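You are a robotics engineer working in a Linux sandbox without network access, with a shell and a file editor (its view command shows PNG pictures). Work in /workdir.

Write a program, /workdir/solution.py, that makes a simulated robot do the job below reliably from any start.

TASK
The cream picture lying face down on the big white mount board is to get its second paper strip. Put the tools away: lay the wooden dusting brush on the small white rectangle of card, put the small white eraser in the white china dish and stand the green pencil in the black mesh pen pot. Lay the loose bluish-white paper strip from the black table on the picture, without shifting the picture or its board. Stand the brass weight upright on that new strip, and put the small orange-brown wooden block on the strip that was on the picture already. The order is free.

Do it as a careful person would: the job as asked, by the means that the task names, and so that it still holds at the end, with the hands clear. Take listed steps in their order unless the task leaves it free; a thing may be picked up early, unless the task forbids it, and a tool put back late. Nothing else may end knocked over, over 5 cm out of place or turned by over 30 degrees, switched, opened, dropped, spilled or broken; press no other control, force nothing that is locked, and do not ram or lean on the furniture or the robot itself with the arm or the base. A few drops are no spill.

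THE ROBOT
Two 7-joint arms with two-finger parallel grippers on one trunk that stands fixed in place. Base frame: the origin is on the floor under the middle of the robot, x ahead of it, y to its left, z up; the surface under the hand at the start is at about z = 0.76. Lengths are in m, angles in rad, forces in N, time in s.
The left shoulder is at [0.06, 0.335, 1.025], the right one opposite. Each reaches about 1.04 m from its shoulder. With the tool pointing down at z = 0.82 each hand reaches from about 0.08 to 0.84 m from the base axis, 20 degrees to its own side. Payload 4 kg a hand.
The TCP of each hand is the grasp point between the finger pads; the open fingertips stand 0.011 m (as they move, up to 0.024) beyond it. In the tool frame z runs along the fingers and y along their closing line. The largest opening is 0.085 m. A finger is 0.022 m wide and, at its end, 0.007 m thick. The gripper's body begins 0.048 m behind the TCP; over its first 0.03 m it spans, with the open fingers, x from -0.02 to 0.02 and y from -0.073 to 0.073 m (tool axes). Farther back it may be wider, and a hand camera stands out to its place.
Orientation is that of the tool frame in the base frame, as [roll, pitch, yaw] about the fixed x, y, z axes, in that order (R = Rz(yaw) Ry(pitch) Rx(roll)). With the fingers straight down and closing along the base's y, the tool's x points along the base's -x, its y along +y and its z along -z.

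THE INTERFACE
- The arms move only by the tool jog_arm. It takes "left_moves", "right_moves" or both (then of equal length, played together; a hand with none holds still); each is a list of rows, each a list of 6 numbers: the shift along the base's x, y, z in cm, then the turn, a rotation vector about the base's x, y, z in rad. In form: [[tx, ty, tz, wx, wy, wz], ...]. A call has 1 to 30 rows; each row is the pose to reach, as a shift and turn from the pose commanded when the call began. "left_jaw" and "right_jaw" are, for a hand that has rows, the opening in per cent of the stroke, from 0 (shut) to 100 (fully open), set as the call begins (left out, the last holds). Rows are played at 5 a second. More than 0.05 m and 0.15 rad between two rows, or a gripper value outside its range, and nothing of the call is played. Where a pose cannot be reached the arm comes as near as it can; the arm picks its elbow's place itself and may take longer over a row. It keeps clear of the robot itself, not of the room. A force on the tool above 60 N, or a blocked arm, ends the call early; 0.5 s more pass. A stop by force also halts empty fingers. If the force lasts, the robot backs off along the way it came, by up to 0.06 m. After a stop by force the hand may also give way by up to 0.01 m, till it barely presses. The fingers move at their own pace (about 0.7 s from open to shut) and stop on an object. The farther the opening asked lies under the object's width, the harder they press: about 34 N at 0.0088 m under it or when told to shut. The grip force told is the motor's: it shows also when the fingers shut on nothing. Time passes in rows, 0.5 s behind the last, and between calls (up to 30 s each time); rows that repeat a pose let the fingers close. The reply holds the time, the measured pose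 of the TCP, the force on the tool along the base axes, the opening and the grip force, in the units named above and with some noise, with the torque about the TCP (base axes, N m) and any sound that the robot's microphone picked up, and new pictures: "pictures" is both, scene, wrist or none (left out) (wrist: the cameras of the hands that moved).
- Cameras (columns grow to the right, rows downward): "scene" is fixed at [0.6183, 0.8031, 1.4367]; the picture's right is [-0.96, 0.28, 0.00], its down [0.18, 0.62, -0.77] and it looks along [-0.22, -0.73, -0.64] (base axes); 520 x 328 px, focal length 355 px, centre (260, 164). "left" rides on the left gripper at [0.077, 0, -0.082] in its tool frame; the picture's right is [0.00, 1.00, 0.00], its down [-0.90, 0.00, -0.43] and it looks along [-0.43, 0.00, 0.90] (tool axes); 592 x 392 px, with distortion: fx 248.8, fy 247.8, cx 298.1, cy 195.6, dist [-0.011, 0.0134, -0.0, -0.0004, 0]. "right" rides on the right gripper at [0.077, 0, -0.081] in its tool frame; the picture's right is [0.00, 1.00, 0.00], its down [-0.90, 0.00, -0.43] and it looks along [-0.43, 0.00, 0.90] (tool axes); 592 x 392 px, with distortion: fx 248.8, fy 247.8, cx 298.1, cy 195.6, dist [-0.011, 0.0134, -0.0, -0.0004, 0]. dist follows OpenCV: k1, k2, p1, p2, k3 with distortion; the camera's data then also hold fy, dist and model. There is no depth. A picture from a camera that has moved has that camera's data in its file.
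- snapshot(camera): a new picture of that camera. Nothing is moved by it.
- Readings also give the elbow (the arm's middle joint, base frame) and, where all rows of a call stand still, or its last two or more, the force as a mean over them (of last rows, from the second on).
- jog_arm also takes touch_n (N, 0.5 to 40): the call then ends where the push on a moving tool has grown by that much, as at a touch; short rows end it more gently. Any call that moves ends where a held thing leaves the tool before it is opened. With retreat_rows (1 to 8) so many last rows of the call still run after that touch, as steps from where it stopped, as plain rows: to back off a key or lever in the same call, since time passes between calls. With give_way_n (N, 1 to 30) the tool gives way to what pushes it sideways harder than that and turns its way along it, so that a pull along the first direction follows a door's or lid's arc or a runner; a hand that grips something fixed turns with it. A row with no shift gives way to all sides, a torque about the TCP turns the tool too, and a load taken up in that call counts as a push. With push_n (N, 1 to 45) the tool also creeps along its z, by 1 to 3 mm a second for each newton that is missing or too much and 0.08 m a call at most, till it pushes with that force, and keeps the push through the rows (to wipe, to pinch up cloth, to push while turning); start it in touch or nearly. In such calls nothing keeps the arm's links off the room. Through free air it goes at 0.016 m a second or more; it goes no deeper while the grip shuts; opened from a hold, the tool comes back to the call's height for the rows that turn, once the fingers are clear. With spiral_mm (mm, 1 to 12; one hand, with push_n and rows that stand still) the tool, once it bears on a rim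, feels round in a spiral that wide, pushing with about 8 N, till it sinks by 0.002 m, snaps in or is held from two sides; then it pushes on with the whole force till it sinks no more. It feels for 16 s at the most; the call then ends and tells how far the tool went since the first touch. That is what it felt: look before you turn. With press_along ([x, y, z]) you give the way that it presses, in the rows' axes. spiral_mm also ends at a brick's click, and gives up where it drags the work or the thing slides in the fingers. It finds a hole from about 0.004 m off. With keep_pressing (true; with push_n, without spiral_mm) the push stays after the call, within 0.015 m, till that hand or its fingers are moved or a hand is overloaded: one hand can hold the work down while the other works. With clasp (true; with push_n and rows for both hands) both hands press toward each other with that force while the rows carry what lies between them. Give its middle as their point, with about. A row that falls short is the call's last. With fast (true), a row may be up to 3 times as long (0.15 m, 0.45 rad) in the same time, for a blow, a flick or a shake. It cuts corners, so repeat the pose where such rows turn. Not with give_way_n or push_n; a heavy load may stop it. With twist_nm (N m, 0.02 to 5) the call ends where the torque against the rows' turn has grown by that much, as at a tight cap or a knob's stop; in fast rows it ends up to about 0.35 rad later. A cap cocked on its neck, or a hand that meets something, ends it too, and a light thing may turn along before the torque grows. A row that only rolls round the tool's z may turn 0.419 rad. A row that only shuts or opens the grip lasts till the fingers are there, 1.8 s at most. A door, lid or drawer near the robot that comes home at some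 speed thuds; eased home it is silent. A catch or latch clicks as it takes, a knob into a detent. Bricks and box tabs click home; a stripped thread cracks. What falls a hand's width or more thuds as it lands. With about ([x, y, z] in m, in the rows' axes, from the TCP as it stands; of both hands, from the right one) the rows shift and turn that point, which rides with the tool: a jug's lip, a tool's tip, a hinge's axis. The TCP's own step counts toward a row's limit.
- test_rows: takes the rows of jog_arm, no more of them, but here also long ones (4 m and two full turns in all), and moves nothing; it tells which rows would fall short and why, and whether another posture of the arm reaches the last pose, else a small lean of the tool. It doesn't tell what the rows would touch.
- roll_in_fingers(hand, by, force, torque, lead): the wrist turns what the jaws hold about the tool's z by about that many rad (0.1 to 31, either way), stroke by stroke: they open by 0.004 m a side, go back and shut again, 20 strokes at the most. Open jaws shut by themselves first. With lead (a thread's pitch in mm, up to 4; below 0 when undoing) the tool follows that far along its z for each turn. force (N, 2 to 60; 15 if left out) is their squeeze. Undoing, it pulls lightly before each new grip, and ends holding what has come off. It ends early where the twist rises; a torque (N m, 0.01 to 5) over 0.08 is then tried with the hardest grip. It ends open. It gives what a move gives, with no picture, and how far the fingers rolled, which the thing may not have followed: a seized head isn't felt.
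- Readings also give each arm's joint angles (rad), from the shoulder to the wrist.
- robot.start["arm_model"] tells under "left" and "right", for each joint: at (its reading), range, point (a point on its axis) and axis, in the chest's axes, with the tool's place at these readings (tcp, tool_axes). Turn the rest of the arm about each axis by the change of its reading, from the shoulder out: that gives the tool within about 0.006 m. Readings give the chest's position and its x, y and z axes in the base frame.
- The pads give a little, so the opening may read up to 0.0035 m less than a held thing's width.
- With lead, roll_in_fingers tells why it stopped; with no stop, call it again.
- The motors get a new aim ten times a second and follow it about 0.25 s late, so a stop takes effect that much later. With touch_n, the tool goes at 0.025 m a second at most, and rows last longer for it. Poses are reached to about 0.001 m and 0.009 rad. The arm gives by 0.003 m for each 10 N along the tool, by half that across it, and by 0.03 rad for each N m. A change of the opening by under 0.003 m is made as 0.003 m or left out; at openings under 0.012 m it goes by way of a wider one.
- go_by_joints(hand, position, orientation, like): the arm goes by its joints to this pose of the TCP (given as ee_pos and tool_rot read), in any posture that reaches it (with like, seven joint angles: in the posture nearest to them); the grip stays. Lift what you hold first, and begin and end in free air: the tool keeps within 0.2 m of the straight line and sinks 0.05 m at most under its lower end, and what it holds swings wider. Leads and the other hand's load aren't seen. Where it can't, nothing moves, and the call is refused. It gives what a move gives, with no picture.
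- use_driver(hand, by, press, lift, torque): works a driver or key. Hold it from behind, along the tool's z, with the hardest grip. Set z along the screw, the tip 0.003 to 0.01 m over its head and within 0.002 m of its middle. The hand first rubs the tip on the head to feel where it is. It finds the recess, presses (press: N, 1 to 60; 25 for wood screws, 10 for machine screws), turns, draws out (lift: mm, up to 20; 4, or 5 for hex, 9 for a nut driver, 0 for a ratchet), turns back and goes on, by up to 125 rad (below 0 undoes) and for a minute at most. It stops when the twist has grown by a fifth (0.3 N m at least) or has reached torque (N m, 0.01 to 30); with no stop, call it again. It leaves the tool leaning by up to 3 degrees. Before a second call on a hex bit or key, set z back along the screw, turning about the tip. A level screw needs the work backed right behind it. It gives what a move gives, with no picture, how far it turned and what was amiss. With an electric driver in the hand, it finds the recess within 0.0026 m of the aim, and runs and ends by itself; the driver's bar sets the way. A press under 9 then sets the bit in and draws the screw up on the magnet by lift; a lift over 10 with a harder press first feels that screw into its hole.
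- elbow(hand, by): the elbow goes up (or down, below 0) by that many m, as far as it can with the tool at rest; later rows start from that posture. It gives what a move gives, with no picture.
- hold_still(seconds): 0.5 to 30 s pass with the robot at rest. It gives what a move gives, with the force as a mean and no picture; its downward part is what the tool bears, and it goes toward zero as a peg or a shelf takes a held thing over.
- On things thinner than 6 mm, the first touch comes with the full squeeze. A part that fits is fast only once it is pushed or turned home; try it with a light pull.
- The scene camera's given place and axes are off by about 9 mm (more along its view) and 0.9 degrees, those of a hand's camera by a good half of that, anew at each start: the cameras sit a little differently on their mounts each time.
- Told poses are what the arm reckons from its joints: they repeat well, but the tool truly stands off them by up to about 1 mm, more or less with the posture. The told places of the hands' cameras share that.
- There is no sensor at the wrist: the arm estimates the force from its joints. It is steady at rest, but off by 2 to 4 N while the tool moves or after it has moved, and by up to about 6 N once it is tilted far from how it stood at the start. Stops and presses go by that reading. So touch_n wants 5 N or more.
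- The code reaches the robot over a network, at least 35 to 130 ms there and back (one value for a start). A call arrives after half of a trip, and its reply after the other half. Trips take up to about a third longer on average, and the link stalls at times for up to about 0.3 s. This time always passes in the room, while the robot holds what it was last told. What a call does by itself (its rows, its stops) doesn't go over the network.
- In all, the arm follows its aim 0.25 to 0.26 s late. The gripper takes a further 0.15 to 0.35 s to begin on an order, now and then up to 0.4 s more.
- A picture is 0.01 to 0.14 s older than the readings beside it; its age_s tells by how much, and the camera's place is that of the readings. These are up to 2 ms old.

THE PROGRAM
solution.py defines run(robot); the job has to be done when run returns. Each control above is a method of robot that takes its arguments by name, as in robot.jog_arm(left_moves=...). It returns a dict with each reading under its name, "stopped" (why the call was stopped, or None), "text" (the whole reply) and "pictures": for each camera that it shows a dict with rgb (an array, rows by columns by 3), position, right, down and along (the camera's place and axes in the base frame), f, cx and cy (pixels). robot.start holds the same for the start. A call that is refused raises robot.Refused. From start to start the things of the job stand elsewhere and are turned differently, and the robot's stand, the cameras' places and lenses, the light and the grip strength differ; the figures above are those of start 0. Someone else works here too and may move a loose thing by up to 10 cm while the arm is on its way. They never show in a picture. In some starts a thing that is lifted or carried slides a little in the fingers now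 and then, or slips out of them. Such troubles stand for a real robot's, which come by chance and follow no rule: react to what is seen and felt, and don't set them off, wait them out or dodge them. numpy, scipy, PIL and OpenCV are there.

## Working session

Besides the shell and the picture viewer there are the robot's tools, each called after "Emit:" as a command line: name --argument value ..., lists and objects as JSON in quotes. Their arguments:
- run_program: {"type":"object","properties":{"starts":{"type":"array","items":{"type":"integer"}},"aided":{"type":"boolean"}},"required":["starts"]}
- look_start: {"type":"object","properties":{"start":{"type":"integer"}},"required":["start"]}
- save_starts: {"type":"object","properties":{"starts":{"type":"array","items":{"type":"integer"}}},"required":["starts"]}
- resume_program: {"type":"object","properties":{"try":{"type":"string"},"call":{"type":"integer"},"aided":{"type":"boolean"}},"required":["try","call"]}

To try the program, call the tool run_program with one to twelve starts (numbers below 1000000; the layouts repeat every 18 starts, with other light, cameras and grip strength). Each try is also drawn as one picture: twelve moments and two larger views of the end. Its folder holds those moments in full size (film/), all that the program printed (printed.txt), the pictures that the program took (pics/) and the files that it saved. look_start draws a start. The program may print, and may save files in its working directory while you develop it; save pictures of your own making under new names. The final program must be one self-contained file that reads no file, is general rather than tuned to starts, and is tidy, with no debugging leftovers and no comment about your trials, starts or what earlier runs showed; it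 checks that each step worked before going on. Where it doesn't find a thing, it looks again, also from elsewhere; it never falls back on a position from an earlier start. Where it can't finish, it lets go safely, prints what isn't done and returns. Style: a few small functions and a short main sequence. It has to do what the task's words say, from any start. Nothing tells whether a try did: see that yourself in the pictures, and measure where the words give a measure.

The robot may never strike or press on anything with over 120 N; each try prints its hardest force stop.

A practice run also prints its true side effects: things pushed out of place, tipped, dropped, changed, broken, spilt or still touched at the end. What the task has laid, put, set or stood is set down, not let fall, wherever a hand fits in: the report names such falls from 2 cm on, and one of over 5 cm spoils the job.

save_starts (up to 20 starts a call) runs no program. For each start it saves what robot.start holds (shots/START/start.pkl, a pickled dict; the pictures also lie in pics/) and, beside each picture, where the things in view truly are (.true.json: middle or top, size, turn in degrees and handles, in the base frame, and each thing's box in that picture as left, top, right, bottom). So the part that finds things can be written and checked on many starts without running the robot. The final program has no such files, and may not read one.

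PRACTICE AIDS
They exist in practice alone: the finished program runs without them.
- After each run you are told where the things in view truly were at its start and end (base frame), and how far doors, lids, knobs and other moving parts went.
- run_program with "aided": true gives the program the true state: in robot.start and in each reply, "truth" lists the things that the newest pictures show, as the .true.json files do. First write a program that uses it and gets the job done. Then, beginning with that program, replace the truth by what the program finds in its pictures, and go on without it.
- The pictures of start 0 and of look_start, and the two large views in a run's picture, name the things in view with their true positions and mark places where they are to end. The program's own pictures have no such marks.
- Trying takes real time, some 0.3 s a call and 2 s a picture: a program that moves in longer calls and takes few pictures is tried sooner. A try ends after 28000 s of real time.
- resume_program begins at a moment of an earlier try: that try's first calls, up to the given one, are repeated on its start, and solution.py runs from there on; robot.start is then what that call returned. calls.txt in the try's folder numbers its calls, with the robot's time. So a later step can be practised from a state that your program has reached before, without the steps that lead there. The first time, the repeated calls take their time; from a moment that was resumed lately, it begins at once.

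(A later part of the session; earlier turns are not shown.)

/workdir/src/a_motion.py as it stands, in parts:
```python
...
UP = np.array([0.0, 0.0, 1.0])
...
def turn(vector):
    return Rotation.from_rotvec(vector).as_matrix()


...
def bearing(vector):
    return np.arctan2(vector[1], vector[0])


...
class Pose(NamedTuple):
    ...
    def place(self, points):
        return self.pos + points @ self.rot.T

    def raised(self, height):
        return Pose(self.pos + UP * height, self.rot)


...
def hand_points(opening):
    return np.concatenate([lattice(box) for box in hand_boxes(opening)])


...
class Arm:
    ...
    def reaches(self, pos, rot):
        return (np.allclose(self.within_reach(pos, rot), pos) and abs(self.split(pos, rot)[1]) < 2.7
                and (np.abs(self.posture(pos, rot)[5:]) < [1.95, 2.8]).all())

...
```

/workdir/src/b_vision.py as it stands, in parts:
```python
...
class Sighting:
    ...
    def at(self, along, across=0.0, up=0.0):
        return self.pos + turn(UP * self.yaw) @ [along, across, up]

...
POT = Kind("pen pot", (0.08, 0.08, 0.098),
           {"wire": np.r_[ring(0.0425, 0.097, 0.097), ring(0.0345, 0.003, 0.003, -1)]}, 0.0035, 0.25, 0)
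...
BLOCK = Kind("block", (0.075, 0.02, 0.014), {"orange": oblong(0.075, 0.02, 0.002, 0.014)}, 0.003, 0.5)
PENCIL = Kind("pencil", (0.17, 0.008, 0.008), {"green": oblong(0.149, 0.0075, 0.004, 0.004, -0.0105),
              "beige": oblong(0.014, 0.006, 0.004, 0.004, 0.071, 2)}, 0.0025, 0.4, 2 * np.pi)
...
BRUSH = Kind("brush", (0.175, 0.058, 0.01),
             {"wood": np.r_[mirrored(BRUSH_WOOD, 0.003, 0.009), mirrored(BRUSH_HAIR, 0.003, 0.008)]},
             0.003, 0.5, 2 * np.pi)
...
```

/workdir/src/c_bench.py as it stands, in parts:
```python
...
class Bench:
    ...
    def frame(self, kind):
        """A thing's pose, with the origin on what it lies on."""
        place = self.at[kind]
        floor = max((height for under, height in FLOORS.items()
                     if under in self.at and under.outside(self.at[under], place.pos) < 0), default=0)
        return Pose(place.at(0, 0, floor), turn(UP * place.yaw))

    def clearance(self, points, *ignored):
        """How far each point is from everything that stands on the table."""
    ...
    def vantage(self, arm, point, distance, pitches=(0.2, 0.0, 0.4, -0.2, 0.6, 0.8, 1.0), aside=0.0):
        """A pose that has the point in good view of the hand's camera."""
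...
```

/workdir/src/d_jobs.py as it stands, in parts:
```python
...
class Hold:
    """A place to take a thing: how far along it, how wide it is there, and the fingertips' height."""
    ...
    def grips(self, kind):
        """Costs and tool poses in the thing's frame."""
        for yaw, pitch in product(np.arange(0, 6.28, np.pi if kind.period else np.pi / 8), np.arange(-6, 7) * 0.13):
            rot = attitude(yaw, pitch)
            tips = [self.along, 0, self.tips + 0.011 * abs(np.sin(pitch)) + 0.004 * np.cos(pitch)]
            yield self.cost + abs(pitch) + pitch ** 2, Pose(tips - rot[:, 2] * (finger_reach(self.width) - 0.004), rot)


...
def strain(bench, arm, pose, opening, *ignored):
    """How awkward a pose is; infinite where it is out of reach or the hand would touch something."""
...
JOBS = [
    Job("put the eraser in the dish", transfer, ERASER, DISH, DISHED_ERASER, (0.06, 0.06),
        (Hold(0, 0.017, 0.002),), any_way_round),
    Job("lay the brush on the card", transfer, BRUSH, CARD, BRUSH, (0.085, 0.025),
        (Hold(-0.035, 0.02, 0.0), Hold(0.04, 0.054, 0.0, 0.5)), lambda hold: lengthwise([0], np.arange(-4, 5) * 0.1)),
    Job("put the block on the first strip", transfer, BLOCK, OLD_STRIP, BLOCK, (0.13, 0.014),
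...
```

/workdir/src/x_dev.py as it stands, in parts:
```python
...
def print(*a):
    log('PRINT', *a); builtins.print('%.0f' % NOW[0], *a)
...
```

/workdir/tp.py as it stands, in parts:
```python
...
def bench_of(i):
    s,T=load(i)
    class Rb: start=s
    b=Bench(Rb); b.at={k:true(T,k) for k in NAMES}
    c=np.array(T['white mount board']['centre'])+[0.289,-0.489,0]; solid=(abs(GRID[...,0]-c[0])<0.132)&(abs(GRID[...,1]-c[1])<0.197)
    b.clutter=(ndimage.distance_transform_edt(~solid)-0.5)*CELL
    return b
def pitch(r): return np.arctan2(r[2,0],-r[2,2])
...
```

Emit:
run_program --starts '[12,13,14,15]' --aided true

```text
start 12: the program ran to its end; ended at 596 s after 309 calls; force stops 0; side effects: eraser was dropped, not set down; eraser was let fall 6 cm into its place; picture: runs/015_start12/film.png
truly, at the start (base frame, m): flat dusting brush middle [0.308, 0.32, 0.765], turned 0.0 degrees; mount board offcut middle [0.655, 0.326, 0.761], turned 99.0 degrees; eraser middle [0.345, 0.238, 0.767], turned -109.0 degrees; white china dish middle [0.443, -0.252, 0.781], turned 3.0 degrees; green pencil middle [0.688, 0.452, 0.764], turned -159.0 degrees; pen pot middle [0.78, 0.081, 0.809], turned 88.0 degrees; paper strip middle [0.33, -0.13, 0.76], its own corners [[0.302, 0.018, 0.76], [0.312, -0.279, 0.76], [0.358, -0.278, 0.761], [0.348, 0.019, 0.761]], 100% lying open; watercolour picture middle [0.375, 0.271, 0.761], its own corners [[0.287, 0.409, 0.762], [0.298, 0.126, 0.762], [0.462, 0.132, 0.762], [0.451, 0.415, 0.762]], 100% lying open; brass paper weight middle [0.412, 0.046, 0.782], turned -167.0 degrees; pine offcut middle [0.616, 0.186, 0.767], turned 87.0 degrees; picture's paper strip middle [0.432, 0.281,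 0.762], its own corners [[0.403, 0.428, 0.763], [0.415, 0.131, 0.763], [0.461, 0.133, 0.762], [0.449, 0.43, 0.762]], 100% lying open; white mount board middle [0.376, 0.268, 0.761], turned -88.0 degrees; third length of tape middle [0.414, 0.592, 0.775], its own corners [[0.399, 0.601, 0.761], [0.43, 0.59, 0.761], [0.431, 0.591, 0.79], [0.4, 0.6, 0.79]], 18% lying open; second length of tape middle [0.442, 0.604, 0.775], its own corners [[0.431, 0.59, 0.761], [0.445, 0.623, 0.761], [0.445, 0.619, 0.79], [0.432, 0.591, 0.79]], 19% lying open; opened tape roll middle [0.421, 0.614, 0.775], turned -90.0 degrees; aluminium ruler middle [0.572, 0.533, 0.764], turned -88.0 degrees
truly, at the end (base frame, m): flat dusting brush middle [0.657, 0.324, 0.766], turned 9.0 degrees; mount board offcut middle [0.655, 0.326, 0.761], turned 99.0 degrees; eraser middle [0.453, -0.233, 0.774], turned 178.0 degrees; white china dish middle [0.443, -0.252, 0.781], turned 3.0 degrees; green pencil middle [0.78, 0.065, 0.835], turned -91.0 degrees; pen pot middle [0.78, 0.081, 0.809], turned 88.0 degrees; paper strip middle [0.342, 0.031, 0.761], its own corners [[0.311, 0.178, 0.762], [0.328, -0.119, 0.76], [0.374, -0.116, 0.761], [0.357, 0.18, 0.762]], 100% lying open; watercolour picture middle [0.375, 0.27, 0.761], its own corners [[0.287, 0.409, 0.762], [0.298, 0.126, 0.762], [0.462, 0.132, 0.762], [0.451, 0.415, 0.762]], 100% lying open; brass paper weight middle [0.412, 0.046, 0.782], turned -167.0 degrees; pine offcut middle [0.433, 0.281, 0.768], turned 92.0 degrees; picture's paper strip middle [0.432, 0.28, 0.762], its own corners [[0.402, 0.428, 0.763], [0.415, 0.131, 0.763], [0.462, 0.133, 0.762], [0.449, 0.43, 0.762]], 100% lying open; opened tape roll middle [0.421, 0.614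, 0.775], turned -90.0 degrees; second length of tape middle [0.442, 0.604, 0.775], its own corners [[0.431, 0.59, 0.761], [0.445, 0.623, 0.761], [0.445, 0.619, 0.79], [0.432, 0.591, 0.79]], 19% lying open; bone folder middle [0.325, -0.65, 0.763], turned 78.0 degrees; aluminium ruler middle [0.572, 0.533, 0.764], turned -88.0 degrees; brown backing board middle [0.6, -0.655, 0.761], turned 1.0 degrees
truly, parts that move: near turn button turns from 0 (shut) to 90 (open) degrees: 0 at the start, 0 to 0 on the way, 0 at the end; right turn button turns from 0 (shut) to 90 (open) degrees: 0 at the start, 0 to 0 on the way, 0 at the end; left turn button turns from 0 (shut) to 90 (open) degrees: 0 at the start, 0 to 0 on the way, 0 at the end; far turn button turns from 0 (shut) to 90 (open) degrees: 0 at the start, 0 to 0 on the way, 0 at the end
82 Trying again to put the eraser in the dish: the eraser did not get to the dish.
120 Trying again to put the eraser in the dish: the eraser did not get to the dish.
274 Trying again to lay the second strip on the picture: the strip cannot be taken without shifting the picture.
288 Trying again to lay the second strip on the picture: the second strip is not where it was.
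310 Trying again to lay the second strip on the picture: the second strip is not where it was.
331 Trying again to lay the second strip on the picture: the second strip is not where it was.
353 Trying again to lay the second strip on the picture: the second strip is not where it was.
364 Could not lay the second strip on the picture: it went wrong too often.
364 Could not stand the weight on the second strip: the second strip is not in its place.
383 Trying again to stand the pencil in the pot: the pencil did not get to the pen pot.
464 Trying again to lay the second strip on the picture: the second strip is not where it was.
487 Trying again to lay the second strip on the picture: the second strip is not where it was.
509 Trying again to lay the second strip on the picture: the second strip is not where it was.
532 Trying again to lay the second strip on the picture: the second strip is not where it was.
554 Trying again to lay the second strip on the picture: the second strip is not where it was.
577 Trying again to lay the second strip on the picture: the second strip is not where it was.
588 Could not lay the second strip on the picture: it went wrong too often.
588 Could not stand the weight on the second strip: the second strip is not in its place.
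596 Not done: lay the second strip on the picture; stand the weight on the second strip.

start 13: the program ran to its end; ended at 480 s after 253 calls; force stops 0; side effects: eraser was let fall 4 cm into its place; picture: runs/015_start13/film.png
truly, at the start (base frame, m): flat dusting brush middle [0.308, 0.32, 0.765], turned 0.0 degrees; mount board offcut middle [0.642, 0.267, 0.761], turned 100.0 degrees; eraser middle [0.37, 0.195, 0.767], turned 98.0 degrees; white china dish middle [0.278, -0.365, 0.781], turned 5.0 degrees; green pencil middle [0.768, 0.415, 0.764], turned -147.0 degrees; pen pot middle [0.768, 0.121, 0.809], turned -60.0 degrees; paper strip middle [0.33, -0.13, 0.76], its own corners [[0.302, 0.018, 0.76], [0.312, -0.279, 0.76], [0.358, -0.278, 0.761], [0.348, 0.019, 0.761]], 100% lying open; watercolour picture middle [0.375, 0.27, 0.761], its own corners [[0.287, 0.409, 0.762], [0.298, 0.126, 0.762], [0.462, 0.132, 0.762], [0.451, 0.415, 0.762]], 100% lying open; brass paper weight middle [0.476, -0.042, 0.782], turned 104.0 degrees; pine offcut middle [0.501, 0.028, 0.767], turned 1.0 degrees; picture's paper strip middle [0.432, 0.28, 0.762], its own corners [[0.403, 0.428, 0.763], [0.415, 0.131, 0.763], [0.462, 0.133, 0.762], [0.449, 0.43, 0.762]], 100% lying open; white mount board middle [0.376, 0.268, 0.761], turned -88.0 degrees; near turn button middle [0.541, -0.233, 0.792], turned to 0.0 degrees (shut 0.0, open 90.0); left turn button middle [0.653, -0.031, 0.792], turned to 0.0 degrees (shut 0.0, open 90.0)
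truly, at the end (base frame, m): flat dusting brush middle [0.644, 0.268, 0.766], turned 10.0 degrees; mount board offcut middle [0.642, 0.267, 0.761], turned 100.0 degrees; eraser middle [0.276, -0.366, 0.771], turned -18.0 degrees; white china dish middle [0.278, -0.365, 0.781], turned 5.0 degrees; green pencil middle [0.777, 0.107, 0.836], turned -45.0 degrees; pen pot middle [0.768, 0.121, 0.809], turned -60.0 degrees; paper strip middle [0.36, 0.274, 0.761], its own corners [[0.332, 0.421, 0.762], [0.342, 0.124, 0.762], [0.389, 0.126, 0.762], [0.378, 0.423, 0.762]], 100% lying open; watercolour picture middle [0.375, 0.27, 0.761], its own corners [[0.288, 0.409, 0.762], [0.298, 0.126, 0.762], [0.462, 0.132, 0.762], [0.451, 0.415, 0.762]], 100% lying open; brass paper weight middle [0.361, 0.274, 0.783], turned 105.0 degrees; pine offcut middle [0.434, 0.279, 0.768], turned -88.0 degrees; picture's paper strip middle [0.432, 0.28, 0.762], its own corners [[0.403, 0.428, 0.763], [0.414, 0.131, 0.763], [0.461, 0.133, 0.762], [0.449, 0.429, 0.762]], 100% lying open; opened tape roll middle [0.421, 0.614, 0.775], turned -90.0 degrees; second length of tape middle [0.442, 0.604, 0.775], its own corners [[0.431, 0.59, 0.761], [0.445, 0.623, 0.761], [0.446, 0.619, 0.79], [0.432, 0.591, 0.79]], 19% lying open; bone folder middle [0.325, -0.65, 0.763], turned 78.0 degrees; aluminium ruler middle [0.572, 0.533, 0.764], turned -88.0 degrees; brown backing board middle [0.6, -0.655, 0.761], turned 1.0 degrees
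truly, parts that move: near turn button turns from 0 (shut) to 90 (open) degrees: 0 at the start, 0 to 0 on the way, 0 at the end; left turn button turns from 0 (shut) to 90 (open) degrees: 0 at the start, 0 to 0 on the way, 0 at the end; right turn button turns from 0 (shut) to 90 (open) degrees: 0 at the start, 0 to 0 on the way, 0 at the end; far turn button turns from 0 (shut) to 90 (open) degrees: 0 at the start, 0 to 0 on the way, 0 at the end
84 Trying again to put the eraser in the dish: the eraser did not get to the dish.
138 Trying again to put the block on the first strip: the block did not get to the first strip.
254 Trying again to lay the second strip on the picture: the strip cannot be taken without shifting the picture.
399 Trying again to stand the pencil in the pot: the pencil did not get to the pen pot.
465 Could not put the eraser in the dish: a move was refused: row 9 steps farther than a row can; nothing moved.
480 Not done: put the eraser in the dish.

start 14: the program ran to its end; ended at 370 s after 199 calls; force stops 0; side effects: none; picture: runs/015_start14/film.png
truly, at the start (base frame, m): flat dusting brush middle [0.358, 0.42, 0.765], turned 0.0 degrees; mount board offcut middle [0.828, 0.417, 0.761], turned -155.0 degrees; eraser middle [0.386, 0.277, 0.767], turned -68.0 degrees; white china dish middle [0.481, -0.173, 0.781], turned -91.0 degrees; green pencil middle [0.598, 0.495, 0.764], turned -112.0 degrees; pen pot middle [0.827, 0.241, 0.809], turned -170.0 degrees; paper strip middle [0.38, -0.03, 0.76], its own corners [[0.352, 0.118, 0.76], [0.362, -0.179, 0.76], [0.408, -0.178, 0.761], [0.398, 0.119, 0.761]], 100% lying open; watercolour picture middle [0.425, 0.371, 0.761], its own corners [[0.337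, 0.509, 0.762], [0.348, 0.226, 0.762], [0.512, 0.232, 0.762], [0.501, 0.515, 0.762]], 100% lying open; brass paper weight middle [0.521, 0.111, 0.782], turned 84.0 degrees; pine offcut middle [0.667, 0.333, 0.767], turned 103.0 degrees; picture's paper strip middle [0.482, 0.381, 0.762], its own corners [[0.453, 0.528, 0.763], [0.465, 0.231, 0.763], [0.511, 0.233, 0.762], [0.499, 0.53, 0.762]], 100% lying open; white mount board middle [0.426, 0.368, 0.761], turned -88.0 degrees; near turn button middle [0.591, -0.133, 0.792], turned to 0.0 degrees (shut 0.0, open 90.0); third length of tape middle [0.464, 0.692, 0.775], its own corners [[0.449, 0.701, 0.761], [0.48, 0.69, 0.761], [0.481, 0.691, 0.79], [0.45, 0.7, 0.79]], 18% lying open; second length of tape middle [0.492, 0.704, 0.775], its own corners [[0.481, 0.69, 0.761], [0.495, 0.723, 0.761], [0.495, 0.719, 0.79], [0.482, 0.691, 0.79]], 19% lying open; left turn button middle [0.703, 0.069, 0.792], turned to 0.0 degrees (shut 0.0, open 90.0)
truly, at the end (base frame, m): flat dusting brush middle [0.827, 0.413, 0.766], turned -65.0 degrees; mount board offcut middle [0.828, 0.417, 0.761], turned -155.0 degrees; eraser middle [0.481, -0.172, 0.771], turned -45.0 degrees; white china dish middle [0.481, -0.173, 0.781], turned -91.0 degrees; green pencil middle [0.842, 0.234, 0.836], turned -20.0 degrees; pen pot middle [0.827, 0.241, 0.809], turned -170.0 degrees; paper strip middle [0.415, 0.383, 0.762], its own corners [[0.388, 0.531, 0.763], [0.395, 0.235, 0.762], [0.441, 0.236, 0.762], [0.434, 0.532, 0.763]], 100% lying open; watercolour picture middle [0.428, 0.369, 0.761], its own corners [[0.336, 0.504, 0.762], [0.357, 0.222, 0.762], [0.521, 0.234, 0.762], [0.499, 0.517, 0.762]], 100% lying open; brass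 paper weight middle [0.418, 0.372, 0.783], turned 94.0 degrees; pine offcut middle [0.483, 0.383, 0.768], turned -88.0 degrees; picture's paper strip middle [0.486, 0.382, 0.762], its own corners [[0.45, 0.528, 0.763], [0.475, 0.232, 0.762], [0.521, 0.236, 0.762], [0.496, 0.531, 0.762]], 100% lying open; bone folder middle [0.375, -0.55, 0.763], turned 78.0 degrees; third length of tape middle [0.464, 0.692, 0.775], its own corners [[0.449, 0.701, 0.761], [0.48, 0.69, 0.761], [0.481, 0.691, 0.79], [0.45, 0.7, 0.79]], 18% lying open; opened tape roll middle [0.471, 0.714, 0.775], turned -90.0 degrees; second length of tape middle [0.492, 0.704, 0.775], its own corners [[0.481, 0.69, 0.761], [0.495, 0.723, 0.761], [0.495, 0.719, 0.79], [0.482, 0.691, 0.79]], 19% lying open; white mount board middle [0.426, 0.368, 0.761], turned -88.0 degrees
truly, parts that move: near turn button turns from 0 (shut) to 90 (open) degrees: 0 at the start, 0 to 0 on the way, 0 at the end; left turn button turns from 0 (shut) to 90 (open) degrees: 0 at the start, 0 to 0 on the way, 0 at the end; right turn button turns from 0 (shut) to 90 (open) degrees: 0 at the start, 0 to 0 on the way, 0 at the end
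110 Trying again to lay the brush on the card: the brush did not get to the card.
217 Trying again to lay the second strip on the picture: the loose strip is not where it was.
282 Trying again to stand the weight on the second strip: the weight did not get to the second strip.
301 Trying again to stand the weight on the second strip: the weight did not get to the second strip.
331 Trying again to stand the pencil in the pot: the pencil did not get to the pen pot.
370 All done.

start 15: the program ran to its end; ended at 524 s after 337 calls; force stops 0; side effects: none; picture: runs/015_start15/film.png
truly, at the start (base frame, m): flat dusting brush middle [0.358, 0.32, 0.765], turned 0.0 degrees; mount board offcut middle [0.816, 0.329, 0.761], turned -74.0 degrees; eraser middle [0.425, 0.256, 0.767], turned 179.0 degrees; white china dish middle [0.48, -0.198, 0.781], turned 172.0 degrees; green pencil middle [0.728, 0.45, 0.764], turned 5.0 degrees; pen pot middle [0.835, 0.094, 0.809], turned 150.0 degrees; paper strip middle [0.38, -0.13, 0.76], its own corners [[0.352, 0.018, 0.76], [0.362, -0.279, 0.76], [0.408, -0.278, 0.761], [0.398, 0.019, 0.761]], 100% lying open; watercolour picture middle [0.425, 0.27, 0.761], its own corners [[0.337, 0.409, 0.762], [0.348, 0.126, 0.762], [0.512, 0.132, 0.762], [0.501, 0.415, 0.762]], 100% lying open; brass paper weight middle [0.586, 0.063, 0.782], turned 124.0 degrees; pine offcut middle [0.745, 0.176, 0.767], turned 75.0 degrees; picture's paper strip middle [0.482, 0.28, 0.762], its own corners [[0.453, 0.428, 0.763], [0.465, 0.131, 0.763], [0.512, 0.133, 0.762], [0.499, 0.43, 0.762]], 100% lying open; white mount board middle [0.426, 0.268, 0.761], turned -88.0 degrees; near turn button middle [0.591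, -0.233, 0.792], turned to 0.0 degrees (shut 0.0, open 90.0); left turn button middle [0.703, -0.031, 0.792], turned to 0.0 degrees (shut 0.0, open 90.0)
truly, at the end (base frame, m): flat dusting brush middle [0.818, 0.328, 0.766], turned 15.0 degrees; mount board offcut middle [0.816, 0.329, 0.761], turned -74.0 degrees; eraser middle [0.431, 0.271, 0.767], turned 140.0 degrees; white china dish middle [0.48, -0.198, 0.781], turned 172.0 degrees; green pencil middle [0.801, 0.193, 0.764], turned 63.0 degrees; pen pot middle [0.835, 0.094, 0.809], turned 150.0 degrees; paper strip middle [0.411, 0.227, 0.766], its own corners [[0.39, 0.375, 0.761], [0.387, 0.079, 0.762], [0.434, 0.079, 0.762], [0.436, 0.374, 0.767]], 99% lying open; watercolour picture middle [0.428, 0.275, 0.761], its own corners [[0.352, 0.419, 0.762], [0.34, 0.136, 0.762], [0.504, 0.13, 0.762], [0.515, 0.413, 0.762]], 100% lying open; brass paper weight middle [0.586, 0.063, 0.782], turned 124.0 degrees; pine offcut middle [0.482, 0.327, 0.768], turned -91.0 degrees; picture's paper strip middle [0.488, 0.28, 0.762], its own corners [[0.466, 0.428, 0.763], [0.464, 0.132, 0.763], [0.511, 0.131, 0.762], [0.513, 0.428, 0.763]], 100% lying open; bone folder middle [0.375, -0.65, 0.763], turned 78.0 degrees; aluminium ruler middle [0.622, 0.533, 0.764], turned -88.0 degrees; brown backing board middle [0.65, -0.655, 0.761], turned 1.0 degrees; white mount board middle [0.426, 0.268, 0.761], turned -88.0 degrees
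truly, parts that move: near turn button turns from 0 (shut) to 90 (open) degrees: 0 at the start, 0 to 0 on the way, 0 at the end; left turn button turns from 0 (shut) to 90 (open) degrees: 0 at the start, 0 to 0 on the way, 0 at the end; right turn button turns from 0 (shut) to 90 (open) degrees: 0 at the start, 0 to 0 on the way, 0 at the end; far turn button turns from 0 (shut) to 90 (open) degrees: 0 at the start, 0 to 0 on the way, 0 at the end
wrong too often.
332 Could not stand the weight on the second strip: the second strip is not in its place.
352 Trying again to stand the pencil in the pot: the pencil did not get to the pen pot.
360 Trying again to stand the pencil in the pot: no hand can take the pencil to the pen pot.
364 Trying again to stand the pencil in the pot: no hand can take the pencil to the pen pot.
369 Trying again to stand the pencil in the pot: no hand can take the pencil to the pen pot.
374 Trying again to stand the pencil in the pot: no hand can take the pencil to the pen pot.
379 Trying again to stand the pencil in the pot: no hand can take the pencil to the pen pot.
383 Could not stand the pencil in the pot: it went wrong too often.
388 Trying again to put the eraser in the dish: the eraser is not where it was.
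465 Could not put the eraser in the dish: the eraser is nowhere to be seen.
475 Trying again to lay the second strip on the picture: the strip cannot be taken without shifting the picture.
478 Trying again to lay the second strip on the picture: the strip cannot be taken without shifting the picture.
481 Trying again to lay the second strip on the picture: the strip cannot be taken without shifting the picture.
483 Trying again to lay the second strip on the picture: the strip cannot be taken without shifting the picture.
486 Trying again to lay the second strip on the picture: the strip cannot be taken without shifting the picture.
488 Trying again to lay the second strip on the picture: the strip cannot be taken without shifting the picture.
491 Could not lay the second strip on the picture: it went wrong too often.
491 Could not stand the weight on the second strip: the second strip is not in its place.
491 Trying again to stand the pencil in the pot: no hand can take the pencil to the pen pot.
496 Trying again to stand the pencil in the pot: no hand can take the pencil to the pen pot.
501 Trying again to stand the pencil in the pot: no hand can take the pencil to the pen pot.
505 Trying again to stand the pencil in the pot: no hand can take the pencil to the pen pot.
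510 Trying again to stand the pencil in the pot: no hand can take the pencil to the pen pot.
515 Trying again to stand the pencil in the pot: no hand can take the pencil to the pen pot.
520 Could not stand the pencil in the pot: it went wrong too often.
524 Not done: put the eraser in the dish; lay the second strip on the picture; stand the weight on the second strip; stand the pencil in the pot.
```

```bash
cd /workdir && L(){ sed -e 's/ q \[[^]]*\]//' | cut -c1-${1:-190}; }; echo 13; grep -B3 -A2 REFUSED runs/015_start13/log.txt | cut -c1-330; echo 14; grep -E "truth (water|brass|pine)|INJECT|PLAN|PRINT" runs/015_start14/log.txt | sed -n '6,30p' | L; echo 15; grep -v -E "jog_arm|go_by" runs/015_start15/log.txt | sed -n '12,48p' | L 150
```

```text
13
 461.4 #239   locate pencil in the pot moved 0.0401 score 0.89 [0.752, 0.1339] yaw -45 err -25.0 26.9
 461.4 #239   locate pen pot moved 0.0020 score 0.56 [0.7679, 0.1212] yaw 0 err -0.1 0.2
 465.4 #240 go_by_joints l 0 {} [0.3969, 0.5851, 1.0255] w0.0851 F [3, -1, 2] q [-0.6, 0.3, 0.0, 1.6, -0.0, 1.3, 0.1] 
 465.4 #241 REFUSED go_by_joints it found no way there; nothing moved
 465.4 #242 REFUSED jog_arm row 9 steps farther than a row can; nothing moved
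 465.4 #242 PRINT Could not put the eraser in the dish: a move was refused: row 9 steps farther than a row can; nothing moved.
 468.3 #243 go_by_joints l 0 {} [0.6007, 0.2722, 1.0014] w0.0851 F [1, -1, 0] q [0.1, 0.5, -0.0, 1.4, -0.0, 1.1, 0.0] 
14
 131.3 #61    truth watercolour picture [0.425, 0.371, 0.761] -> [0.428, 0.369, 0.761] yaw None None tilt None 0.762
 152.8 #71 PLAN block left cost 0.34 Hold(along=0, width=0.02, tips=0.003, cost=0.0) pitch 0.00
 169.5 #79    truth pine offcut [0.667, 0.333, 0.767] -> [0.51, 0.377, 0.8] yaw 103.0 -111.0 tilt 0 None
 170.7 #80    truth pine offcut [0.51, 0.377, 0.8] -> [0.483, 0.384, 0.8] yaw -111.0 -88.0 tilt 1 None
 172.1 #82    truth pine offcut [0.483, 0.384, 0.8] -> [0.483, 0.383, 0.781] yaw -88.0 -88.0 tilt 0 None
 174.7 #83    truth pine offcut [0.483, 0.383, 0.781] -> [0.484, 0.383, 0.772] yaw -88.0 -88.0 tilt 0 None
 175.8 #84    truth pine offcut [0.484, 0.383, 0.772] -> [0.483, 0.383, 0.768] yaw -88.0 -88.0 tilt 3 None
 208.2 #104 INJECT shift
 216.6 #108 PRINT Trying again to lay the second strip on the picture: the loose strip is not where it was.
 262.8 #132 PLAN weight left cost 0.41 Hold(along=0, width=0.05, tips=0.002, cost=0.0) pitch 0.00
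 276.2 #140    truth brass paper weight [0.521, 0.111, 0.782] -> [0.439, 0.321, 0.814] yaw 84.0 110.0 tilt 0 None
 276.2 #140 INJECT drop weight 0.85
 277.3 #141    truth brass paper weight [0.439, 0.321, 0.814] -> [0.439, 0.321, 0.783] yaw 110.0 109.0 tilt 0 None
 281.7 #144 PRINT Trying again to stand the weight on the second strip: the weight did not get to the second strip.
 286.8 #150 PLAN weight left cost 0.28 Hold(along=0, width=0.05, tips=0.002, cost=0.0) pitch 0.00
 298.5 #158    truth brass paper weight [0.439, 0.321, 0.783] -> [0.418, 0.373, 0.783] yaw 109.0 94.0 tilt 0 None
 300.8 #160 PRINT Trying again to stand the weight on the second strip: the weight did not get to the second strip.
 305.3 #166 PLAN pencil left cost 0.45 Hold(along=0.05, width=0.0075, tips=-0.0018, cost=0.0) pitch 0.00
 325.7 #174 INJECT drop pencil 1.0
 330.7 #178 PRINT Trying again to stand the pencil in the pot: the pencil did not get to the pen pot.
 370.0 #199 PRINT All done.
15
  44.5 #16 PLAN eraser left cost 1.13 Hold(along=0, width=0.017, tips=0.002, cost=0.0) pitch 0.00
  60.3 #18   locate eraser moved 0.0026 score 0.47 [0.4273, 0.2542] yaw 0 err 2.3 -1.8
  62.0 #20   locate eraser moved 0.0496 score 0.52 [0.4371, 0.2644] yaw -87 err 12.1 8.4
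  62.0 #20 PRINT Trying again to put the eraser in the dish: the eraser is not where it was.
  70.8 #25   locate dish moved 0.0076 score 0.83 [0.4799, -0.1991] yaw 0 err -0.1 -1.1
  76.8 #28   locate eraser in the dish None [0.4371, 0.2644] yaw -87 err 12.1 8.4
  76.8 #28   locate eraser moved 0.0013 score 0.41 [0.4362, 0.264] yaw -86 err 11.2 8.0
  76.8 #28   locate dish None [0.4799, -0.1991] yaw 0 err -0.1 -1.1
  76.8 #28 PLAN eraser left cost 1.00 Hold(along=0, width=0.017, tips=0.002, cost=0.0) pitch 0.00
  81.8 #30   locate eraser moved 0.0028 score 0.43 [0.4341, 0.2645] yaw -85 err 9.1 8.5
  83.5 #32   locate eraser moved 0.0018 score 0.34 [0.4352, 0.2635] yaw -86 err 10.2 7.5
  87.9 #34 PRINT Trying again to put the eraser in the dish: the fingers did not get down to the eraser.
  98.2 #39   locate dish moved 0.0001 score 0.82 [0.4799, -0.1991] yaw 0 err -0.1 -1.1
 104.2 #42   locate eraser in the dish None [0.4352, 0.2635] yaw -86 err 10.2 7.5
 104.2 #42   locate eraser moved 0.0469 score 0.46 [0.4273, 0.2542] yaw 0 err 2.3 -1.8
 104.2 #42   locate dish None [0.4799, -0.1991] yaw 0 err -0.1 -1.1
 104.2 #42 PLAN eraser left cost 1.07 Hold(along=0, width=0.017, tips=0.002, cost=0.0) pitch 0.00
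 105.9 #44   locate eraser moved 0.0004 score 0.48 [0.4277, 0.2542] yaw 0 err 2.7 -1.8
 107.7 #46   locate eraser moved 0.0495 score 0.51 [0.437, 0.2644] yaw -88 err 12.0 8.4
 107.7 #46 PRINT Trying again to put the eraser in the dish: the eraser is not where it was.
 116.3 #51   locate dish moved 0.0001 score 0.81 [0.4798, -0.1992] yaw 0 err -0.2 -1.2
 122.3 #54   locate eraser in the dish None [0.437, 0.2644] yaw -88 err 12.0 8.4
 122.3 #54   locate eraser moved 0.0504 score 0.47 [0.4273, 0.2541] yaw 2 err 2.3 -1.9
 122.3 #54   locate dish None [0.4798, -0.1992] yaw 0 err -0.2 -1.2
 122.3 #54 PLAN eraser left cost 1.08 Hold(along=0, width=0.017, tips=0.002, cost=0.0) pitch 0.00
 124.0 #56   locate eraser moved 0.0018 score 0.47 [0.4278, 0.2545] yaw -1 err 2.8 -1.5
 125.8 #58   locate eraser moved 0.0483 score 0.52 [0.437, 0.2645] yaw -87 err 12.0 8.5
 125.8 #58 PRINT Trying again to put the eraser in the dish: the eraser is not where it was.
 134.4 #63   locate dish moved 0.0003 score 0.82 [0.4795, -0.1991] yaw 0 err -0.5 -1.1
 140.4 #66   locate eraser in the dish None [0.437, 0.2645] yaw -87 err 12.0 8.5
 140.4 #66   locate eraser moved 0.0498 score 0.47 [0.4274, 0.254] yaw 1 err 2.4 -2.0
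 140.4 #66   locate dish None [0.4795, -0.1991] yaw 0 err -0.5 -1.1
 140.4 #66 PLAN eraser left cost 1.07 Hold(along=0, width=0.017, tips=0.002, cost=0.0) pitch 0.00
 142.2 #68   locate eraser moved 0.0005 score 0.47 [0.4275, 0.2542] yaw 0 err 2.5 -1.8
 143.9 #70   locate eraser moved 0.0495 score 0.52 [0.4372, 0.2643] yaw -88 err 12.2 8.3
 143.9 #70 PRINT Trying again to put the eraser in the dish: the eraser is not where it was.
 152.6 #75   locate dish moved 0.0001 score 0.82 [0.4796, -0.1991] yaw 0 err -0.4 -1.1
```

```bash
cd /workdir && python3 vv.py 2 1 015_start15 18:speck+sleeve 20:speck+sleeve; L(){ sed -e 's/ q \[[^]]*\]//' | cut -c1-${1:-190}; }; awk '/INJECT drop brush/{p=1} /PLAN block/{p=0} p' runs/015_start14/log.txt | L 170 | head -42; awk '/#157 /{p=1} /#161 /{p=0} p' runs/015_start14/log.txt | L 230
```

```text
 104.4 #44 INJECT drop brush 0.15
 105.8 #45 jog_arm l 1 {'left_jaw': 35.3} [0.3616, 0.4215, 0.8166] w0.0300 F [0, 0, -1] 
 107.1 #46 jog_arm l 1 {'left_jaw': 0.0} [0.3616, 0.4215, 0.8167] w0.0000 F [0, 0, -1] 
 108.5 #47 jog_arm l 1 {'left_jaw': 40.0} [0.3616, 0.4215, 0.8167] w0.0340 F [0, 0, -1] 
 109.7 #48 jog_arm l 3 {} [0.3613, 0.422, 0.8471] w0.0340 F [0, 0, 0] 
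 109.7 #48 PRINT Trying again to lay the brush on the card: the brush did not get to the card.
 110.8 #49 jog_arm l 3 {} [0.3612, 0.4218, 0.9428] w0.0340 F [2, -1, -1] 
 115.5 #50 go_by_joints l 0 {} [0.7869, 0.4101, 0.9644] w0.0340 F [-1, -2, -1] 
 117.1 #51 jog_arm l 1 {'left_jaw': 100.0} [0.7869, 0.4102, 0.9647] w0.0852 F [-1, -2, -1] 
 117.1 #52   locate card moved 0.0018 score 0.89 [0.8285, 0.4156] yaw 115 err 0.5 -1.4
 121.5 #53 go_by_joints l 0 {} [0.3952, 0.4171, 0.9691] w0.0852 F [0, -2, 1] 
 121.5 #54   locate brush moved 0.0106 score 0.82 [0.3949, 0.418] yaw -6 err -0.1 -1.0
 121.5 #54   locate card None [0.8285, 0.4156] yaw 115 err 0.5 -1.4
 121.5 #54 PLAN brush left cost 0.69 Hold(along=-0.035, width=0.02, tips=0.0, cost=0.0) pitch 0.13
 124.0 #55 go_by_joints l 0 {} [0.3844, 0.4319, 0.9438] w0.0852 F [1, -1, 2] 
 124.0 #56   locate brush moved 0.0011 score 0.85 [0.3948, 0.419] yaw -6 err -0.2 -0.0
 126.0 #57 jog_arm l 6 {'left_jaw': 58.8} [0.3574, 0.4223, 0.8468] w0.0504 F [0, -1, 2] 
 126.0 #58   locate brush moved 0.0011 score 0.87 [0.3937, 0.4188] yaw -6 err -1.3 -0.2
 127.4 #59 jog_arm l 1 {'left_jaw': 47.1} [0.3566, 0.4231, 0.8368] w0.0404 F [-1, -4, 1] 
 130.0 #60 jog_arm l 10 {'touch_n': 8} [0.3567, 0.4231, 0.7871] w0.0404 F [0, 0, 1] 
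 131.3 #61 jog_arm l 1 {'left_jaw': 0.0} [0.3571, 0.4232, 0.788] w0.0208 F [1, -1, 2] 
 131.3 #61    truth watercolour picture [0.425, 0.371, 0.761] -> [0.428, 0.369, 0.761] yaw None None tilt None 0.762
 131.3 #61    truth picture's paper strip [0.482, 0.381, 0.762] -> [0.485, 0.382, 0.762] yaw None None tilt None 0.763
 137.4 #62 jog_arm l 27 {} [0.8097, 0.4487, 0.8175] w0.0208 F [1, -1, 0] 
 137.4 #62    truth flat dusting brush [0.395, 0.419, 0.765] -> [0.827, 0.413, 0.794] yaw -6.0 -66.0 tilt 5 None
 137.4 #63   locate card None [0.8285, 0.4156] yaw 115 err 0.5 -1.4
 138.9 #64 jog_arm l 4 {'touch_n': 7} [0.8103, 0.4493, 0.8019] w0.0208 F [0, 0, 0] 
 138.9 #64    truth flat dusting brush [0.827, 0.413, 0.794] -> [0.828, 0.414, 0.778] yaw -66.0 -65.0 tilt 5 None
 142.6 #65 jog_arm l 12 {'touch_n': 5} [0.8105, 0.4487, 0.7918] w0.0208 F [1, 0, 3] 
 142.6 #65    truth flat dusting brush [0.828, 0.414, 0.778] -> [0.828, 0.413, 0.768] yaw -65.0 -66.0 tilt 5 None
 143.7 #66 jog_arm l 1 {'left_jaw': 40.0} [0.8101, 0.4485, 0.7891] w0.0340 F [0, -1, 0] 
 143.7 #66    truth flat dusting brush [0.828, 0.413, 0.768] -> [0.827, 0.413, 0.766] yaw -66.0 -65.0 tilt 0 None
 144.9 #67 jog_arm l 3 {} [0.81, 0.4477, 0.8198] w0.0340 F [0, -2, -1] 
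 146.2 #68 jog_arm l 4 {} [0.7862, 0.4433, 0.9461] w0.0340 F [0, -2, 0] 
 151.4 #69 go_by_joints l 0 {} [0.785, 0.4109, 0.9642] w0.0340 F [0, -1, 0] 
 152.8 #70 jog_arm l 1 {'left_jaw': 100.0} [0.785, 0.4109, 0.9643] w0.0852 F [0, -1, 0] 
 152.8 #71   locate brush moved 0.0057 score 0.77 [0.8274, 0.4109] yaw -66 err 0.4 -2.1
 152.8 #71   locate card moved 0.0006 score 0.77 [0.8281, 0.4154] yaw 115 err 0.1 -1.6
 296.7 #157 jog_arm l 1 {'left_jaw': 0.0} [0.4396, 0.3198, 0.7841] w0.0500 F [1, -2, 0] 
 296.7 #157    truth paper strip [0.416, 0.371, 0.762] -> [0.417, 0.372, 0.761] yaw None None tilt None 0.766
 298.5 #158 jog_arm l 5 {} [0.4167, 0.3709, 0.816] w0.0236 F [0, -1, 2] stopped in row 5 (left hand): the held thing left the tool; the commanded pose is now the 
 298.5 #158    truth paper strip [0.417, 0.372, 0.761] -> [0.415, 0.383, 0.762] yaw None None tilt None 0.766
 298.5 #158    truth brass paper weight [0.439, 0.321, 0.783] -> [0.418, 0.373, 0.783] yaw 109.0 94.0 tilt 0 None
 299.7 #159 jog_arm l 1 {'left_jaw': 75.3} [0.4167, 0.3709, 0.8161] w0.0648 F [0, 0, 1] 
 300.8 #160 jog_arm l 3 {} [0.417, 0.3708, 0.846] w0.0648 F [0, -2, 2] 
 300.8 #160 PRINT Trying again to stand the weight on the second strip: the weight did not get to the second strip.
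```

View /workdir/v/m.png

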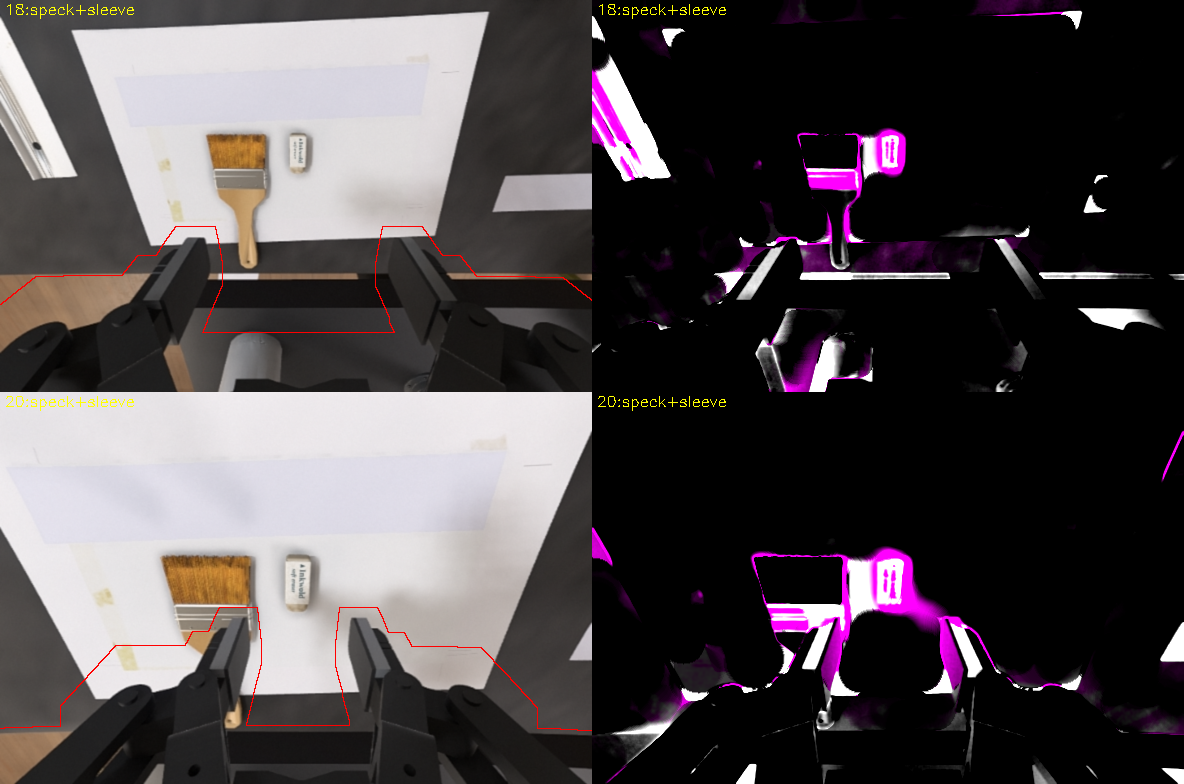

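```bash
cd /workdir && cat > t1.py <<'E'
from tp import *
b=bench_of(15); b.at[PENCIL]=Sighting(np.array([0.801,0.193,.76]),np.radians(63)); b.at[BRUSH]=Sighting(np.array([0.818,0.328,.76]),np.radians(15)); b.at.pop(BLOCK)
j=JOBS[5]; th=b.frame(PENCIL)
for arm in b.arms:
  for h in j.holds+(Hold(0,0.0075,0),):
    o=[]
    for c,g in h.grips(PENCIL):
        p=th@g
        if arm.reaches(*p) and arm.reaches(*p.raised(0.03)):
            gap=b.clearance(p.place(hand_points(h.opening)),PENCIL).min()
            pl=min(strain(b,arm,b.frame(POT)@r@g,h.opening,PENCIL) for _,r in j.rests(h))
            o.append('%.2f:%d/%.1f'%(pitch(g.rot),gap*1e3,pl))
    print(arm.name,h.along,o)
for side in ((0.3,0),(0.36,0.9),(0.36,-0.9)):
  print(side)
  for x in np.arange(1.0,0.19,-0.1):
    row=''
    for y in np.arange(0.7,-0.61,-0.05):
        p=np.array([x,y,.76]); arm=min(b.arms,key=lambda a:np.linalg.norm(p-a.shoulder)); v=b.vantage(arm,p,side[0],aside=side[1])
        row+=' %2d'%round(pitch(turn(-UP*(bearing(p-arm.shoulder)+side[1]))@v.rot)*10) if arm.reaches(*v) else '  .'
    print('%.1f'%x,row)
E
python3 t1.py
```

```text
left -0.055 []
left 0.05 []
left 0 []
right -0.055 ['0.52:-31/inf', '0.65:-26/inf', '0.78:-26/inf', '-0.78:-26/inf', '-0.65:-26/inf', '-0.52:-31/0.4']
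right 0.05 []
right 0 ['0.78:-38/inf', '-0.78:-38/inf']
(0.3, 0)
1.0   8  6  6  6  6  6  6  6  6  6  6  6  6  6  6  6  6  6  6  6  6  6  6  6  6  6  6
0.9   6  6  4  4  4  4  4  4  4  4  4  4  4  4  6  4  4  4  4  4  4  4  4  4  4  4  4
0.8   4  4  2  2  2  2  2  2  2  2  2  2  2  4  4  2  2  2  2  2  2  2  2  2  2  2  2
0.7   2  2  2  2  2  2  2  2  2  2  2  2  2  2  2  2  2  2  2  2  2  2  2  2  2  2  2
0.6   2  2  2  2  2  2  2  2  2  2  2  2  2  2  2  2  2  2  2  2  2  2  2  2  2  2  2
0.5   2  2  2  2  2  2  2  2  2  2  2  2  2  2  2  2  2  2  2  2  2  2  2  2  2  2  2
0.4   2  2  2  0  0  0  0  0  0  0  0  0  0  2  2  2  0  0  0  0  0  0  0  0  0  0  2
0.3   2  0  0  0 -2 -2 -2 -2 -2 -2 -2 -2  0  0  0  0  0 -2 -2 -2 -2 -2 -2 -2 -2 -2  0
0.2   0  0 -2 -2 -2  .  .  .  .  .  . -2 -2 -2  0 -2 -2 -2  .  .  .  .  .  . -2 -2 -2
(0.36, 0.9)
1.0   .  .  .  .  .  .  .  .  .  .  .  .  .  .  .  .  .  .  .  .  .  .  .  .  .  .  .
0.9   . 10  8  8  8  8  8  6  8  8  8  8  8 10 10  8  8  8  8  6  6  6  6  8  8  8  8
0.8   6  6  6  4  4  4  4  4  4  4  4  4  4  6  6  6  4  4  4  4  4  4  4  4  4  4  4
0.7   4  2  2  2  2  2  2  2  2  2  2  2  2  2  2  2  2  2  2  2  2  2  2  2  2  2  2
0.6   2  2  2  2  2  2  2  2  2  2  2  2  2  2  2  2  2  2  2  2  2  2  2  2  2  2  2
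0.5   2  2  2  2  2  2  2  2  2  2  2  2  2  2  2  2  2  2  2  2  2  2  2  2  2  2  2
0.4   2  2  2  2  0  0  0  0  0  0  0  0  2  2  2  2  2  0  0  0 -2 -2  0  0  0  2  2
0.3   2  2  0 -2 -2 -2 -2  8  8 -2 -2 -2 -2  0  2  0 -2 -2 -2 -2  8  8  8 -2 -2 -2  0
0.2   0  0 -2 -2  .  .  .  .  .  .  .  8 -2 -2  0 -2 -2  8  .  .  .  .  .  .  . -2 -2
(0.36, -0.9)
1.0   .  .  .  .  .  .  .  .  .  .  .  .  .  .  .  .  .  .  .  .  .  .  .  .  .  .  .
0.9   . 10  8  8  8  8  8  6  8  8  8  8  8 10 10  8  8  8  8  6  6  6  6  8  8  8  8
0.8   6  6  6  4  4  4  4  4  4  4  4  4  4  6  6  6  4  4  4  4  4  4  4  4  4  4  4
0.7   4  2  2  2  2  2  2  2  2  2  2  2  2  2  2  2  2  2  2  2  2  2  2  2  2  2  2
0.6   2  2  2  2  2  2  2  2  2  2  2  2  2  2  2  2  2  2  2  2  2  2  2  2  2  2  2
0.5   2  2  2  2  2  2  2  2  2  2  2  2  2  2  2  2  2  2  2  2  2  2  2  2  2  2  2
0.4   2  2  2  2  0  0  0  0  0  0  0  0  2  2  2  2  2  0  0  0 -2 -2  0  0  0  2  2
0.3   2  2  0 -2 -2 -2 -2  8  8 -2 -2 -2 -2  0  2  0 -2 -2 -2 -2  8  8  8 -2 -2 -2  0
0.2   0  0 -2 -2  .  .  .  .  .  .  .  8 -2 -2  0 -2 -2  8  .  .  .  .  .  .  . -2 -2
```

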